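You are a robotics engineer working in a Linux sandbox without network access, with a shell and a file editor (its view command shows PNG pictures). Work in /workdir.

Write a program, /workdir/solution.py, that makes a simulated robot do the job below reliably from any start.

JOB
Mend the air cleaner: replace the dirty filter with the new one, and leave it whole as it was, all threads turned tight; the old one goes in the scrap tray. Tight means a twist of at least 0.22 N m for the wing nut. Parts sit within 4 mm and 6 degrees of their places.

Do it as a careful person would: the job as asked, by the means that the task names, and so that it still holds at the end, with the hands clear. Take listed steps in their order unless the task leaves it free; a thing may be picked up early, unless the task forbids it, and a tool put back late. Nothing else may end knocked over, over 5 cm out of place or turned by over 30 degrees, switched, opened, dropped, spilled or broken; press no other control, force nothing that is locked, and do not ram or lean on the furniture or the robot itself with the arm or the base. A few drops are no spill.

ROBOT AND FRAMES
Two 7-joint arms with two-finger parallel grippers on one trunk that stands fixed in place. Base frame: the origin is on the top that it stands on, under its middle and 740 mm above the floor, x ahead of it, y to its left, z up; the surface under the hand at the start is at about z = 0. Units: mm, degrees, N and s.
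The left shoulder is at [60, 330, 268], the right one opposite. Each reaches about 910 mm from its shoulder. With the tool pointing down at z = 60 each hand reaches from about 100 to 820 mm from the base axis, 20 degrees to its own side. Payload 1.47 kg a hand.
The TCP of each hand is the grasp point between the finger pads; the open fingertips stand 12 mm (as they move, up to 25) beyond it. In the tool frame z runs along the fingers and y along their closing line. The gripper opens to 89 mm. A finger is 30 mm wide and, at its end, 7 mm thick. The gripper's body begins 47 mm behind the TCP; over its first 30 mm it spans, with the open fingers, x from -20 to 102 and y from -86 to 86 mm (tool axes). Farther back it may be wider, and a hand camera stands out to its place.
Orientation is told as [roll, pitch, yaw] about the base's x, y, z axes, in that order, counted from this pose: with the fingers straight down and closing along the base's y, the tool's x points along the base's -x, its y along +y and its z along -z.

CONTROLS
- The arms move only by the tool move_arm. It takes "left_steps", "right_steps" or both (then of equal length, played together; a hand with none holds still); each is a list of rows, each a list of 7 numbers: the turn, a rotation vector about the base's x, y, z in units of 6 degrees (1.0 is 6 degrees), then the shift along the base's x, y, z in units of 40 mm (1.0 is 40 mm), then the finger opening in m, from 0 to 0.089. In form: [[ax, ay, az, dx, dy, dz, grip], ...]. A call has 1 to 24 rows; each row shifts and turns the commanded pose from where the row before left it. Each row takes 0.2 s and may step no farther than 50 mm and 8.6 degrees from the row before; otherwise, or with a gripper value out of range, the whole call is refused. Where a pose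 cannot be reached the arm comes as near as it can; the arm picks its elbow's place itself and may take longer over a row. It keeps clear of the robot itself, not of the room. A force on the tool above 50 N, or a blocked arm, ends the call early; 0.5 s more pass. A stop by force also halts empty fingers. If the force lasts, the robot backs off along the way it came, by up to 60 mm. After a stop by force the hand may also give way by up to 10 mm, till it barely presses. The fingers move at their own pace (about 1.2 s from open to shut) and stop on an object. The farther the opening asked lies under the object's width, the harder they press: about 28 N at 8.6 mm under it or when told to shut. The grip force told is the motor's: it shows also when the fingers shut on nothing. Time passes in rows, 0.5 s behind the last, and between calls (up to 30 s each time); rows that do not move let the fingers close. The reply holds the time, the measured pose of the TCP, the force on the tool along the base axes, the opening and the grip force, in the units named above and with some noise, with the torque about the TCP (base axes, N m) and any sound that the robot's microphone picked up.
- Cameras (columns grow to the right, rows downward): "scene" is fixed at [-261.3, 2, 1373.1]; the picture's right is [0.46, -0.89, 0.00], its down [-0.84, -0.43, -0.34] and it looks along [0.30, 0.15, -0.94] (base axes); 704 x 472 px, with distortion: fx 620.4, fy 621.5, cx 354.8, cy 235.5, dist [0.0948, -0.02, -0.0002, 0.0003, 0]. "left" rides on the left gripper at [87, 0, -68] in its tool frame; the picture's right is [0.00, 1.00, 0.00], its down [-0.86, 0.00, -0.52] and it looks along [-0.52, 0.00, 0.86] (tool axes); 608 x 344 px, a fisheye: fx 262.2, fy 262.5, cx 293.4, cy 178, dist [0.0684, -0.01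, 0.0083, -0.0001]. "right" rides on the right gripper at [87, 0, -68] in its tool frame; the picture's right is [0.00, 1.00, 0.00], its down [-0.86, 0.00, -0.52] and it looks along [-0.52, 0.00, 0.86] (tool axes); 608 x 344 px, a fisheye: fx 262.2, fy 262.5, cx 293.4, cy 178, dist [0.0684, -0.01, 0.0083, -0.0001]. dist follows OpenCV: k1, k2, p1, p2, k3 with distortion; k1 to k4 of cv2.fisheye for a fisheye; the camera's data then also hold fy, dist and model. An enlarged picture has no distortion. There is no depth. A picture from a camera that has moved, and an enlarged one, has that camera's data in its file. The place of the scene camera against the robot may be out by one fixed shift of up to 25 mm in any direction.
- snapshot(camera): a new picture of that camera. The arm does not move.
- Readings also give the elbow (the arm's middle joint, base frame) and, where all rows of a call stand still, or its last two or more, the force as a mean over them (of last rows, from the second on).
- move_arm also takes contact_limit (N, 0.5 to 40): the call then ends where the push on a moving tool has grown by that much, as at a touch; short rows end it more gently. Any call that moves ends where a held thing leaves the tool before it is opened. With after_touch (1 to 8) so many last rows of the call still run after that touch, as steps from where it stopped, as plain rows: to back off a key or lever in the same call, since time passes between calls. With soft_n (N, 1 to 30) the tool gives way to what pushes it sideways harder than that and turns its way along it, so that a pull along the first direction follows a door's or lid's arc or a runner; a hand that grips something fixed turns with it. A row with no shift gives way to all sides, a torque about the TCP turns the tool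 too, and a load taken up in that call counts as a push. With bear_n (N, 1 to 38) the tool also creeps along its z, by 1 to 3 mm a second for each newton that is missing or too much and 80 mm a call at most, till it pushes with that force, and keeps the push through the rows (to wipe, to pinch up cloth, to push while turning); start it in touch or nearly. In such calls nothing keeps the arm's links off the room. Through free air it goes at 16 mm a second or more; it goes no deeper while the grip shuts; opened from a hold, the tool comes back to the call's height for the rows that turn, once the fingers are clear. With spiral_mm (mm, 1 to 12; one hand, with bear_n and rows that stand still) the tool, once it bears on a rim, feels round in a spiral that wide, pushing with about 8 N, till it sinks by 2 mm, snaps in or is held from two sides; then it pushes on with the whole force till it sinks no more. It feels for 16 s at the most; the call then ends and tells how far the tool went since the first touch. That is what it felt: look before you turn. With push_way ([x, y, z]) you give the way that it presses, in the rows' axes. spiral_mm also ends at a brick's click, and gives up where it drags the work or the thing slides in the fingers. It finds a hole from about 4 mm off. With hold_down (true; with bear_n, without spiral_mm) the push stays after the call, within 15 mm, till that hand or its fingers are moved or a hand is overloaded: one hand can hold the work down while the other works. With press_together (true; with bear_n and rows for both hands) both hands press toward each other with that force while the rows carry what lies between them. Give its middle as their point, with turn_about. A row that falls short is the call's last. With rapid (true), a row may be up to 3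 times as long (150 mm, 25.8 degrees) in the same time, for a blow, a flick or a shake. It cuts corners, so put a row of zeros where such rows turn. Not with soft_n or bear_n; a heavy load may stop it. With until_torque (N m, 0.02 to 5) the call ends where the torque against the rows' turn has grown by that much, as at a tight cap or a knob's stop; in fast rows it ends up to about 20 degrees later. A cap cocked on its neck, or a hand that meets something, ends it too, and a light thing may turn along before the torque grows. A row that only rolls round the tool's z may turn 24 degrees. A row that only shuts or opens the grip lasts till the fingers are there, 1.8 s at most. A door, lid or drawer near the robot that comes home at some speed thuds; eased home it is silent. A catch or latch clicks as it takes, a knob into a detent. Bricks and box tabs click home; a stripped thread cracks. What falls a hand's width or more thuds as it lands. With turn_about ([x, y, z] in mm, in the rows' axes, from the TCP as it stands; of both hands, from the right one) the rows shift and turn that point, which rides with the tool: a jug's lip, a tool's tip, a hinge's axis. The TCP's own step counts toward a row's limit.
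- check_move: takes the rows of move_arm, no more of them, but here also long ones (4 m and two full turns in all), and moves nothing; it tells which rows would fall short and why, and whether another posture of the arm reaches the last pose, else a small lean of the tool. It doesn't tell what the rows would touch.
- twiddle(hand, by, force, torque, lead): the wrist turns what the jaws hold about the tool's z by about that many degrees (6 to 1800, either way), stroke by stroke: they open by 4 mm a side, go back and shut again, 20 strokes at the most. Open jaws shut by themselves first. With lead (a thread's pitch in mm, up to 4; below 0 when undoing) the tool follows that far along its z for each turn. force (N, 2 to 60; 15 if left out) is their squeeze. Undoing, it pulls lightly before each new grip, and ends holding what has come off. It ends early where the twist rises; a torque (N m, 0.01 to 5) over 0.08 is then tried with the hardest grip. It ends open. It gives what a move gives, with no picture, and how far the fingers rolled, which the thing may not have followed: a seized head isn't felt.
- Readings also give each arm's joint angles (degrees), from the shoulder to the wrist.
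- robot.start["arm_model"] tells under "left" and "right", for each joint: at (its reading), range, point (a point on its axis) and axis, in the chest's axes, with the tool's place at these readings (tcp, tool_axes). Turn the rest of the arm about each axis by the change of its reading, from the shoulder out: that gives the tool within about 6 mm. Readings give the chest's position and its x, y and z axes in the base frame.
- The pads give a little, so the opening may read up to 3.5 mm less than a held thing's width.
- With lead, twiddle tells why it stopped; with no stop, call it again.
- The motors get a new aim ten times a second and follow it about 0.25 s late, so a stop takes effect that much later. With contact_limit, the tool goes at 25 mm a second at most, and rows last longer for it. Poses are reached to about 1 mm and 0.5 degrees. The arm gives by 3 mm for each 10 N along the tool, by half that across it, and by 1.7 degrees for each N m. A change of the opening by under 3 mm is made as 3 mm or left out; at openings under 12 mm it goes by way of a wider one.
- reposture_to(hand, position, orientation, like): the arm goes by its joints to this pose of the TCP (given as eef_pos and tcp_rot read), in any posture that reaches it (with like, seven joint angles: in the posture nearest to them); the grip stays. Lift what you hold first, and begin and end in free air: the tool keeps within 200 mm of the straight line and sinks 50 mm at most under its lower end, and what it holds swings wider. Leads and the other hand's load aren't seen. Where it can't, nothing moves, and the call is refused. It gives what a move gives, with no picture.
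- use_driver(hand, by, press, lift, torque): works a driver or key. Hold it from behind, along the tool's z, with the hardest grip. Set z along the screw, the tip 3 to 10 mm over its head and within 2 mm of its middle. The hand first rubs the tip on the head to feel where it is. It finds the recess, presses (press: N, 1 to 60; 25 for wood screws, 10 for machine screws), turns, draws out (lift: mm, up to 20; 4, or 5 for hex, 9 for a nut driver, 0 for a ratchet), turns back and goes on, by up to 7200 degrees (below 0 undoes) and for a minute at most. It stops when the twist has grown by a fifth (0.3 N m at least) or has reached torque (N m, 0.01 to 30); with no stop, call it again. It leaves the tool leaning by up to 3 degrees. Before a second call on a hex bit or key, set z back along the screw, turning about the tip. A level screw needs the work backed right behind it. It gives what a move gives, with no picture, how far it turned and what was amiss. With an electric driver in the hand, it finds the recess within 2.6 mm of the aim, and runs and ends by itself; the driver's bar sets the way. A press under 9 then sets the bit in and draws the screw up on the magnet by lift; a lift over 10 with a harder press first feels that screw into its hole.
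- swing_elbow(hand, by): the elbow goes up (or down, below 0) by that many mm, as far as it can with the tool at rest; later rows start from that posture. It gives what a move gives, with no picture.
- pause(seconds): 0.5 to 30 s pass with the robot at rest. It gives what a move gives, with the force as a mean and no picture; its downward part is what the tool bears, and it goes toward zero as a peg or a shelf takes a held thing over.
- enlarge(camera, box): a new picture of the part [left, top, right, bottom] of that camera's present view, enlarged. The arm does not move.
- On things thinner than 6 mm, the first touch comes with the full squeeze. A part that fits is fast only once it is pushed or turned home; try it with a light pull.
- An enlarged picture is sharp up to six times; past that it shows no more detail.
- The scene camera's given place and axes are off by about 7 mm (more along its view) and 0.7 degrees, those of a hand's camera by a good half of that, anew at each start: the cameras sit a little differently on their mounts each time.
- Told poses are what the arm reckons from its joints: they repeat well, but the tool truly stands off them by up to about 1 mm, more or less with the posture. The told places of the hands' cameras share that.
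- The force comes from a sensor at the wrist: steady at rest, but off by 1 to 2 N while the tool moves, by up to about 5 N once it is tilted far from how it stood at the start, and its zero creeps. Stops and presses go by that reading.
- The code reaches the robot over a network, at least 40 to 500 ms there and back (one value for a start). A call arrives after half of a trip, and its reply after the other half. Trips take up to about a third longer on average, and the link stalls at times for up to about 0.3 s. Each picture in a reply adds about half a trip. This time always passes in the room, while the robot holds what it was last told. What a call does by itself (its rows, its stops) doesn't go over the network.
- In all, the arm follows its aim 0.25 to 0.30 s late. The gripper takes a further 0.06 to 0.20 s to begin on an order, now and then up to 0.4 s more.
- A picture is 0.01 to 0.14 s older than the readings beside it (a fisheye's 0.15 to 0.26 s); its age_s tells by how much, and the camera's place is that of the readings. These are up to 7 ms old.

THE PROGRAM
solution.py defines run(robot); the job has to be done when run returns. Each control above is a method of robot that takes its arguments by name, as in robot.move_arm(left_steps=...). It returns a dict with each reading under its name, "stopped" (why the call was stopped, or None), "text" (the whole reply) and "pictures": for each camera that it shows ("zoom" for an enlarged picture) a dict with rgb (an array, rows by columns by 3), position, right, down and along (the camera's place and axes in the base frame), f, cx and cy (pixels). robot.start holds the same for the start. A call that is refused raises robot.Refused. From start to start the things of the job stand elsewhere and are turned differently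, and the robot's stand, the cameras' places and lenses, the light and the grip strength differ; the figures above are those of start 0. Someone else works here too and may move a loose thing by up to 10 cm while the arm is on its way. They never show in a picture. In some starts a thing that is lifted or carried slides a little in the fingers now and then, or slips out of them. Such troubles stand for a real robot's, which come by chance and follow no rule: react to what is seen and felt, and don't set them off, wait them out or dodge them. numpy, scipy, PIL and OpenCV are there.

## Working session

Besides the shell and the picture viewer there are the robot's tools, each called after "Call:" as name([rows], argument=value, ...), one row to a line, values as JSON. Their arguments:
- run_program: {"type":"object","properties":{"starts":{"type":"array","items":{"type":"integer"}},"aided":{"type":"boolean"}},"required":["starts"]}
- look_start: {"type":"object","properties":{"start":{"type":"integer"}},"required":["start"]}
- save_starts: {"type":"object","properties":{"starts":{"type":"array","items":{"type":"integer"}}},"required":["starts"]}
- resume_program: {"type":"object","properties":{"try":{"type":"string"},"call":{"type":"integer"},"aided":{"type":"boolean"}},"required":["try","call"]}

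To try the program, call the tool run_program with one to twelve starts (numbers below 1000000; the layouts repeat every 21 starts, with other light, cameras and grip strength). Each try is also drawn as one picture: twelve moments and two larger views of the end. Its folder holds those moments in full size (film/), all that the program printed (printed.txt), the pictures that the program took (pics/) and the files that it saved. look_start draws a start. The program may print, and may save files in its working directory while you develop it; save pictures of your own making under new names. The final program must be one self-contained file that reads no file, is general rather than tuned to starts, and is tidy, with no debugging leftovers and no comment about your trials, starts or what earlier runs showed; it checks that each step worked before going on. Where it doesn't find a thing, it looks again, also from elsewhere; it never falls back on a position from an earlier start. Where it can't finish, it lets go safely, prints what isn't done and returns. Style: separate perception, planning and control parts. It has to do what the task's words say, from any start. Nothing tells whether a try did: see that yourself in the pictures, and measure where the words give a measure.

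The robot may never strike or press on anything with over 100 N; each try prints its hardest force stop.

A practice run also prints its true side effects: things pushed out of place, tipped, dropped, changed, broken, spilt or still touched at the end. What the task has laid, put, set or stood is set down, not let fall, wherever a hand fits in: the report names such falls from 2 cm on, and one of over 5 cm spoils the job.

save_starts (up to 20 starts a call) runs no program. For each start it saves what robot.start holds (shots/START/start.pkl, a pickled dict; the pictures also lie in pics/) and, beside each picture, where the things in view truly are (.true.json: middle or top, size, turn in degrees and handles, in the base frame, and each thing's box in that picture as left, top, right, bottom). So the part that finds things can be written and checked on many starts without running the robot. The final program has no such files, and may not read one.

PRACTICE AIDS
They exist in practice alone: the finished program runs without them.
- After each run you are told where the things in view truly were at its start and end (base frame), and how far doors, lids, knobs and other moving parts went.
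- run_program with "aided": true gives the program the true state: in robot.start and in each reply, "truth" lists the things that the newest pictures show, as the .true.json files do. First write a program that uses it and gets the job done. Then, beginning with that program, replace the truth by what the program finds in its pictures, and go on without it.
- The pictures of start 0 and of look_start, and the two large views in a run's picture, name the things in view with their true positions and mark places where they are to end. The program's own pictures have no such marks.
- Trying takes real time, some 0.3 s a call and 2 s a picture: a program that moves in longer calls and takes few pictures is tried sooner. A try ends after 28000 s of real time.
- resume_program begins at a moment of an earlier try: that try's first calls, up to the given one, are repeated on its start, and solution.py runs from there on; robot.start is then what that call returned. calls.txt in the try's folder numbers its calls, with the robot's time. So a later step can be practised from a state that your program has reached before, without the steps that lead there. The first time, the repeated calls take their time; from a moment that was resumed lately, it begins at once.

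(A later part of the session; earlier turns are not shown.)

```bash
cd /workdir; grep -h "pull" runs/0*/printed.txt | head -20; grep -n "T \[" runs/015_start0/printed.txt | tail -32 | cut -c1-150; grep -h ">" runs/014_start0/printed.txt runs/015_start0/printed.txt | cut -c1-400 | head; cat runs/014_start0/printed.txt | cut -c1-330 | head -20
```

```text
stroke 0 pull 0.0 -3.9
stroke 1 pull 0.0 -2.3
stroke 2 pull -0.2 -2.3
stroke 3 pull 0.1 -2.8
stroke 4 pull -0.4 -4.8
stroke 5 pull -0.4 -4.5
stroke 6 pull -0.3 -2.2
stroke 7 pull -0.3 -0.7
1:0 right t 454.9 pos [157.6, 169.6, 129.2] rot [0.1, 0.3, -180.0] F [1.1, 4.8, -0.1] T [-0.07, -0.04, 0.04] gap 45.5 27.3 q [82.5, 14.1, -3.7, 116.4,
2:1 right t 463.2 pos [157.8, 169.8, 129.1] rot [0.1, 0.4, -179.9] F [1.3, 4.5, -0.2] T [-0.09, 0.04, 0.04] gap 45.5 27.7 q [80.8, 14.1, -1.8, 116.4, 
3:2 right t 471.3 pos [158.4, 169.5, 129.7] rot [-0.1, 0.5, -179.8] F [2.1, 5.9, -0.2] T [-0.12, -0.04, 0.02] gap 45.5 27.6 q [80.0, 13.9, -1.0, 116.5
4:3 right t 479.4 pos [157.7, 169.5, 129.4] rot [0.1, 0.5, -179.9] F [0.4, 4.5, 0.2] T [-0.04, 0.02, 0.01] gap 45.5 27.4 q [79.3, 14.1, -0.2, 116.4, -
5:4 right t 487.8 pos [157.7, 169.7, 129.3] rot [0.1, 0.4, -179.9] F [0.7, 4.2, -0.2] T [-0.08, -0.01, 0.03] gap 45.5 27.6 q [78.8, 14.1, 0.2, 116.3, 
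6:5 right t 495.9 pos [157.9, 169.7, 129.5] rot [0.1, 0.4, 179.8] F [1.2, 6.1, 0.1] T [-0.28, -0.03, 0.03] gap 45.5 27.3 q [78.4, 14.1, 0.7, 116.4, -0
7:6 right t 503.9 pos [158.1, 169.5, 129.5] rot [0.1, 0.4, 180.0] F [1.0, 4.5, 0.2] T [-0.1, 0.01, 0.02] gap 46.1 27.1 q [78.1, 14.1, 1.0, 116.4, -0.9
8:7 right t 512.1 pos [157.6, 169.5, 129.5] rot [0.1, 0.5, -180.0] F [1.2, 4.8, 0.2] T [-0.12, -0.02, 0.04] gap 46.1 27.0 q [77.8, 14.0, 1.4, 116.4, -
9:8 right t 520.4 pos [158.1, 169.4, 129.1] rot [-0.1, 0.3, -179.9] F [0.8, 4.9, 0.1] T [-0.07, -0.05, 0.04] gap 46.1 26.9 q [74.3, 14.1, 5.0, 116.5, 
10:9 right t 528.7 pos [157.5, 169.6, 129.4] rot [0.2, 0.6, 179.9] F [0.4, 4.5, 0.2] T [-0.15, 0.01, 0.04] gap 46.1 27.0 q [71.5, 14.3, 8.1, 116.3, -3
11:10 right t 536.8 pos [157.4, 169.6, 129.7] rot [0.1, 0.3, -169.6] F [-0.2, 1.6, 0.5] T [-0.06, 0.02, -0.17] gap 46.1 26.9 q [68.2, 14.3, 11.5, 116.
13:right t 538.1 pos [157.4, 169.6, 129.7] rot [0.1, 0.3, -169.6] F [-0.3, 1.1, 0.3] T [-0.08, 0.02, -0.14] gap 46.1 27.2 q [68.2, 14.3, 11.5, 116.4, 
16:right t 539.8 pos [157.4, 169.6, 129.6] rot [0.1, 0.3, -172.7] F [0.3, 0.6, 0.2] T [-0.07, 0.01, 0.27] gap 46.1 27.6 q [68.5, 14.3, 11.2, 116.4, -4
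18:right t 541.3 pos [157.4, 169.6, 129.6] rot [0.1, 0.4, -176.8] F [0.2, 0.5, 0.4] T [-0.07, -0.02, 0.3] gap 46.1 27.4 q [68.9, 14.3, 10.8, 116.3, -3
20:right t 542.8 pos [157.4, 169.7, 129.6] rot [0.1, 0.4, 179.2] F [0.2, 0.3, 0.4] T [-0.04, 0.0, 0.26] gap 46.1 27.1 q [69.3, 14.3, 10.4, 116.3, -3.8
22:right t 544.3 pos [157.2, 169.7, 129.6] rot [0.1, 0.4, 175.5] F [-0.2, 0.4, 0.7] T [-0.07, 0.0, 0.45] gap 46.1 27.2 q [69.7, 14.3, 10.0, 116.3, -3.
24:right t 545.8 pos [156.8, 169.8, 129.5] rot [0.1, 0.4, 171.3] F [-0.2, 0.4, 0.6] T [-0.09, -0.03, 0.31] gap 46.1 26.6 q [70.1, 14.3, 9.6, 116.2, -3
26:right t 547.3 pos [156.5, 169.9, 129.5] rot [0.1, 0.3, 167.2] F [-0.4, 3.1, 0.3] T [-0.07, 0.02, 0.2] gap 45.5 25.4 q [70.5, 14.3, 9.2, 116.2, -3.4
28:right t 548.8 pos [156.8, 169.9, 129.5] rot [0.0, 0.3, 162.8] F [-0.1, 1.0, 0.5] T [-0.07, -0.01, 0.11] gap 45.2 24.2 q [70.8, 14.2, 8.7, 116.3, -3
30:right t 550.8 pos [156.8, 169.9, 129.6] rot [0.1, 0.3, 158.7] F [-0.2, 0.7, 0.5] T [-0.14, 0.01, -0.01] gap 44.4 27.3 q [71.2, 14.3, 8.3, 116.2, -3
32:right t 552.3 pos [157.0, 169.9, 129.6] rot [0.2, 0.3, 154.6] F [0.0, 0.2, 0.3] T [-0.07, -0.01, -0.07] gap 43.2 24.3 q [71.6, 14.3, 7.9, 116.1, -2
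34:right t 554.3 pos [156.9, 170.0, 129.7] rot [0.1, 0.2, 150.2] F [-0.6, 0.9, 0.5] T [-0.09, -0.02, -0.29] gap 42.0 26.9 q [72.0, 14.3, 7.5, 116.1, -
36:right t 555.8 pos [156.9, 170.1, 129.8] rot [0.1, 0.2, 146.6] F [-0.1, 0.6, 0.5] T [-0.06, 0.03, -0.21] gap 40.3 23.3 q [72.3, 14.3, 7.1, 116.0, -2
38:right t 557.3 pos [157.1, 170.0, 129.9] rot [0.2, 0.3, 142.1] F [0.1, 0.1, 0.4] T [-0.07, -0.01, -0.3] gap 38.3 22.8 q [72.7, 14.3, 6.7, 116.0, -2.
    > 
    > 
    > stopped in row 5 (right hand): the force on the tool changed by as much as was asked; the commanded pose now lies on the row's line, as far along as the tool got
    > stopped in row 12 (right hand): the torque grew by the amount asked; the commanded pose is now the measured one
    > 
    > 
    > 
    > 
    > 
    > 
    {'name': 'new filter', 'centre': [242.0, 427.0, 25.0], 'size': [138.0, 138.0, 50.0], 'yaw': -48.0, 'tilt': 0, 'foot_top_z': [0.0, 50.0]}
    {'name': 'air cleaner lid', 'centre': [156.0, 170.0, 67.0], 'size': [199.0, 199.0, 31.0], 'yaw': -90.0, 'tilt': 1, 'foot_top_z': [50.0, 83.0]}
    {'name': 'wing nut', 'centre': [156.0, 170.0, 129.0], 'size': [46.0, 14.0, 24.0], 'yaw': -89.0, 'tilt': 1, 'foot_top_z': [116.0, 141.0]}
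right t 435.6 pos [158.1, 168.6, 137.2] rot [0.0, -0.1, -0.3] F [0.0, 0.0, -0.5] T [0.01, 0.01, 0.01] gap 45.5 27.4 q [69.0, 13.4, 10.4, 116.1, -3.2, 50.7, -98.5]   
right t 438.0 pos [157.9, 169.5, 130.1] rot [0.1, -0.1, -0.3] F [-0.1, 1.0, 0.1] T [-0.01, -0.02, 0.01] gap 45.5 27.4 q [69.0, 14.2, 10.4, 116.4, -3.5, 49.6, -98.3] STOP stopped in row 9 (right hand): the force on the tool changed by as much as was asked; the commanded pose now lies on the row's line, as far along as the tool go
zoom [222, 158, 366, 303] 3.88 times; it has an f, cx and cy of its own
    {'name': 'wing nut', 'centre': [157.0, 170.0, 113.0], 'size': [46.0, 14.0, 24.0], 'yaw': -90.0, 'tilt': 0, 'foot_top_z': [101.0, 125.0]}
right t 440.1 pos [158.0, 169.5, 130.0] rot [0.1, 0.3, -0.3] F [0.5, 1.5, 4.5] T [-0.07, 0.01, 0.0] gap 45.5 28.0 q [68.8, 14.2, 10.6, 116.4, -3.1, 49.6, -98.7]   
    > 
zoom [222, 159, 366, 303] 3.88 times; it has an f, cx and cy of its own
    {'name': 'wing nut', 'centre': [157.0, 170.0, 113.0], 'size': [46.0, 14.0, 24.0], 'yaw': -90.0, 'tilt': 0, 'foot_top_z': [101.0, 125.0]}
right t 443.4 pos [157.3, 169.5, 129.3] rot [-0.1, 0.3, -179.9] F [0.3, 2.2, 3.8] T [-0.13, 0.05, 0.03] gap 45.5 26.9 q [83.6, 14.0, -4.7, 116.6, 1.2, 49.3, 78.1]   
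    > 
zoom [220, 162, 364, 306] 3.87 times; it has an f, cx and cy of its own
    {'name': 'wing nut', 'centre': [157.0, 170.0, 112.0], 'size': [46.0, 14.0, 24.0], 'yaw': 90.0, 'tilt': 0, 'foot_top_z': [100.0, 124.0]}
right t 445.4 pos [157.3, 169.5, 129.3] rot [-0.1, 0.3, -179.9] F [-0.4, 3.6, -0.5] T [0.01, 0.03, 0.0] gap 45.5 27.0 q [83.5, 14.0, -4.6, 116.6, 1.2, 49.3, 78.1] STOP stopped in row 5 (right hand): the force on the tool changed by as much as was asked; the commanded pose now lies on the row's line, as far along as the tool got 
right t 446.7 pos [157.3, 169.5, 129.3] rot [-0.1, 0.3, -179.9] F [-0.6, 3.7, -0.5] T [0.0, 0.01, 0.0] gap 45.5 27.8 q [83.5, 14.0, -4.6, 116.6, 1.2, 49.3, 78.1]   
    > stopped in row 5 (right hand): the force on the tool changed by as much as was asked; the commanded pose now lies on the row's line, as far along as the tool got
zoom [220, 162, 364, 306] 3.87 times; it has an f, cx and cy of its own
    {'name': 'wing nut', 'centre': [157.0, 170.0, 112.0], 'size': [46.0, 14.0, 24.0], 'yaw': 90.0, 'tilt': 0, 'foot_top_z': [100.0, 124.0]}
```

```bash
cd /workdir; sed -E 's/q \[.*//; s/.name.*yaw/yaw/; s/, .tilt.*//' runs/016_start0/printed.txt | cut -c1-150 | paste - - | sed -E 's/pos \[[^]]*\]//' | cut -c1-200 | head -48
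```

```text
right t 558.8  rot [0.2, 0.3, 142.6] F [0.0, 0.4, 0.1] T [-0.05, 0.02, 0.0] gap 58.0 0.0 	right t 562.7 pos [156.9, 169.5, 124.0] rot [-0.1, 0.2, -89.9] F [0.0, 0.5, 0.2] T [-0.07, 0.0, 0.0] gap 58.0 
right t 564.5  rot [-0.1, 0.2, -90.1] F [1.7, 0.7, 0.3] T [-0.07, -0.02, 0.01] gap 14.5 28.6 	right t 565.8 pos [157.5, 169.5, 123.5] rot [-0.1, 0.2, -90.1] F [2.4, 0.5, 0.2] T [-0.06, -0.05, 0.01] ga
zoom [217, 166, 367, 316] 3.66 times; it has an f, cx and cy of its own	right t 567.5  rot [0.0, 0.2, -80.5] F [0.8, 0.4, 0.1] T [-0.07, 0.0, -0.18] gap 15.1 27.8 
    {yaw': -89.0	right t 569.2  rot [0.1, 0.2, -70.2] F [0.3, 0.6, 0.3] T [-0.08, 0.0, -0.13] gap 15.7 27.7 
    {yaw': -89.0	right t 571.0  rot [0.0, 0.2, -60.4] F [0.2, 0.7, 0.4] T [-0.08, 0.04, -0.16] gap 15.7 27.8 
    {yaw': -80.0	right t 572.7  rot [0.0, 0.2, -50.2] F [0.1, 1.0, 0.3] T [-0.11, 0.01, -0.07] gap 15.7 27.6 
    {yaw': -70.0	right t 574.4  rot [0.0, 0.0, -40.2] F [0.0, 0.6, 0.4] T [-0.06, 0.01, -0.01] gap 15.7 27.7 
    {yaw': -60.0	right t 576.0  rot [0.0, 0.0, -29.9] F [-0.2, 0.8, 0.6] T [-0.1, 0.02, -0.02] gap 15.7 28.1 
    {yaw': -50.0	right t 577.2  rot [0.0, 0.0, -10.1] F [0.7, 0.5, 0.3] T [-0.1, 0.02, 0.01] gap 15.7 27.7 
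    {yaw': -30.0	right t 578.9  rot [-0.1, -0.1, -15.1] F [-0.2, 0.9, 0.3] T [-0.13, 0.01, 0.02] gap 15.7 28.0 
    {yaw': -35.0	right t 580.6  rot [-0.1, -0.1, -19.9] F [0.0, 0.7, 0.1] T [-0.11, -0.01, 0.03] gap 15.7 28.3 
    {yaw': -40.0	right t 582.3  rot [-0.1, -0.2, -24.9] F [0.2, 0.6, -0.1] T [-0.08, 0.01, 0.02] gap 15.7 27.9 
    {yaw': -45.0	right t 584.0  rot [-0.1, -0.2, -29.8] F [-0.3, 0.7, 0.2] T [-0.1, 0.02, 0.02] gap 15.7 27.9 
    {yaw': -50.0	right t 585.7  rot [-0.1, -0.2, -34.8] F [0.3, 0.6, 0.3] T [-0.08, 0.05, 0.02] gap 15.7 27.9 
    {yaw': -55.0	right t 587.4  rot [-0.1, -0.2, -39.9] F [0.3, 0.6, 0.3] T [-0.07, 0.03, 0.01] gap 15.7 27.7 
    {yaw': -60.0	right t 589.0  rot [-0.2, -0.2, -45.0] F [0.1, 0.8, 0.0] T [-0.1, 0.08, 0.04] gap 15.7 28.1 
    {yaw': -65.0	right t 590.7  rot [-0.1, 0.1, -49.9] F [0.5, 0.9, 0.4] T [-0.1, 0.08, 0.11] gap 15.7 28.0 
    {yaw': -69.0	right t 592.4  rot [-0.2, 0.1, -54.7] F [0.2, 1.1, 0.1] T [-0.1, 0.04, 0.04] gap 15.7 27.8 
    {yaw': -69.0	right t 594.1  rot [-0.2, 0.0, -59.8] F [0.2, 0.4, 0.3] T [-0.09, 0.03, 0.01] gap 15.1 27.8 
    {yaw': -69.0	right t 595.8  rot [-0.2, 0.0, -65.0] F [0.2, 0.9, 0.2] T [-0.09, 0.05, -0.03] gap 14.8 28.2 
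    {yaw': -69.0	right t 597.5  rot [-0.3, 0.1, -69.8] F [0.5, 1.1, 0.3] T [-0.11, 0.07, 0.12] gap 14.5 27.6 
    {yaw': -70.0	right t 599.3  rot [-0.2, 0.1, -74.5] F [0.1, 0.9, 0.3] T [-0.08, 0.0, 0.16] gap 14.5 27.2 
    {yaw': -73.0	right t 601.0  rot [-0.2, 0.1, -79.5] F [0.3, 0.9, 0.1] T [-0.07, 0.04, 0.16] gap 14.8 27.9 
    {yaw': -77.0	right t 602.7  rot [-0.1, 0.1, -84.5] F [0.2, 0.6, 0.3] T [-0.05, -0.05, 0.25] gap 14.8 27.7 
    {yaw': -81.0	right t 604.4  rot [-0.2, 0.1, -89.6] F [0.3, 0.8, 0.3] T [-0.11, 0.04, 0.23] gap 14.8 27.4 
    {yaw': -83.0	right t 606.2  rot [-0.1, 0.2, -94.6] F [2.4, 1.6, 0.2] T [-0.06, -0.01, 0.16] gap 15.1 27.3 
    {yaw': -83.0	right t 607.9  rot [-0.1, 0.2, -99.6] F [0.7, 0.8, 0.1] T [-0.07, -0.01, 0.16] gap 15.7 28.6 
    {yaw': -83.0	right t 609.5  rot [-0.2, 0.1, -104.4] F [0.8, 0.6, 0.3] T [-0.07, 0.03, 0.28] gap 15.7 28.0 
    {yaw': -84.0	right t 611.2  rot [-0.1, 0.1, -109.5] F [0.4, 0.5, 0.2] T [-0.07, 0.02, 0.25] gap 15.7 28.1 
    {yaw': -89.0	right t 613.0  rot [-0.1, 0.2, -113.2] F [0.8, -0.5, 0.4] T [-0.04, -0.01, 0.98] gap 16.5 28.4 
    {yaw': -90.0	right t 614.7  rot [0.0, 0.2, -117.6] F [1.4, 0.8, 0.1] T [-0.1, 0.01, 1.37] gap 19.1 28.1 
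    {yaw': -91.0	right t 616.4  rot [0.0, 0.1, -122.1] F [1.3, 3.1, 0.0] T [-0.1, 0.0, 1.58] gap 22.3 27.5 
    {yaw': -91.0	right t 618.1  rot [0.1, 0.2, -126.6] F [1.8, 0.2, 0.7] T [-0.02, 0.02, 1.86] gap 25.5 27.5 
    {yaw': -91.0	zoom [220, 163, 365, 308] 3.83 times; it has an f, cx and cy of its own
```

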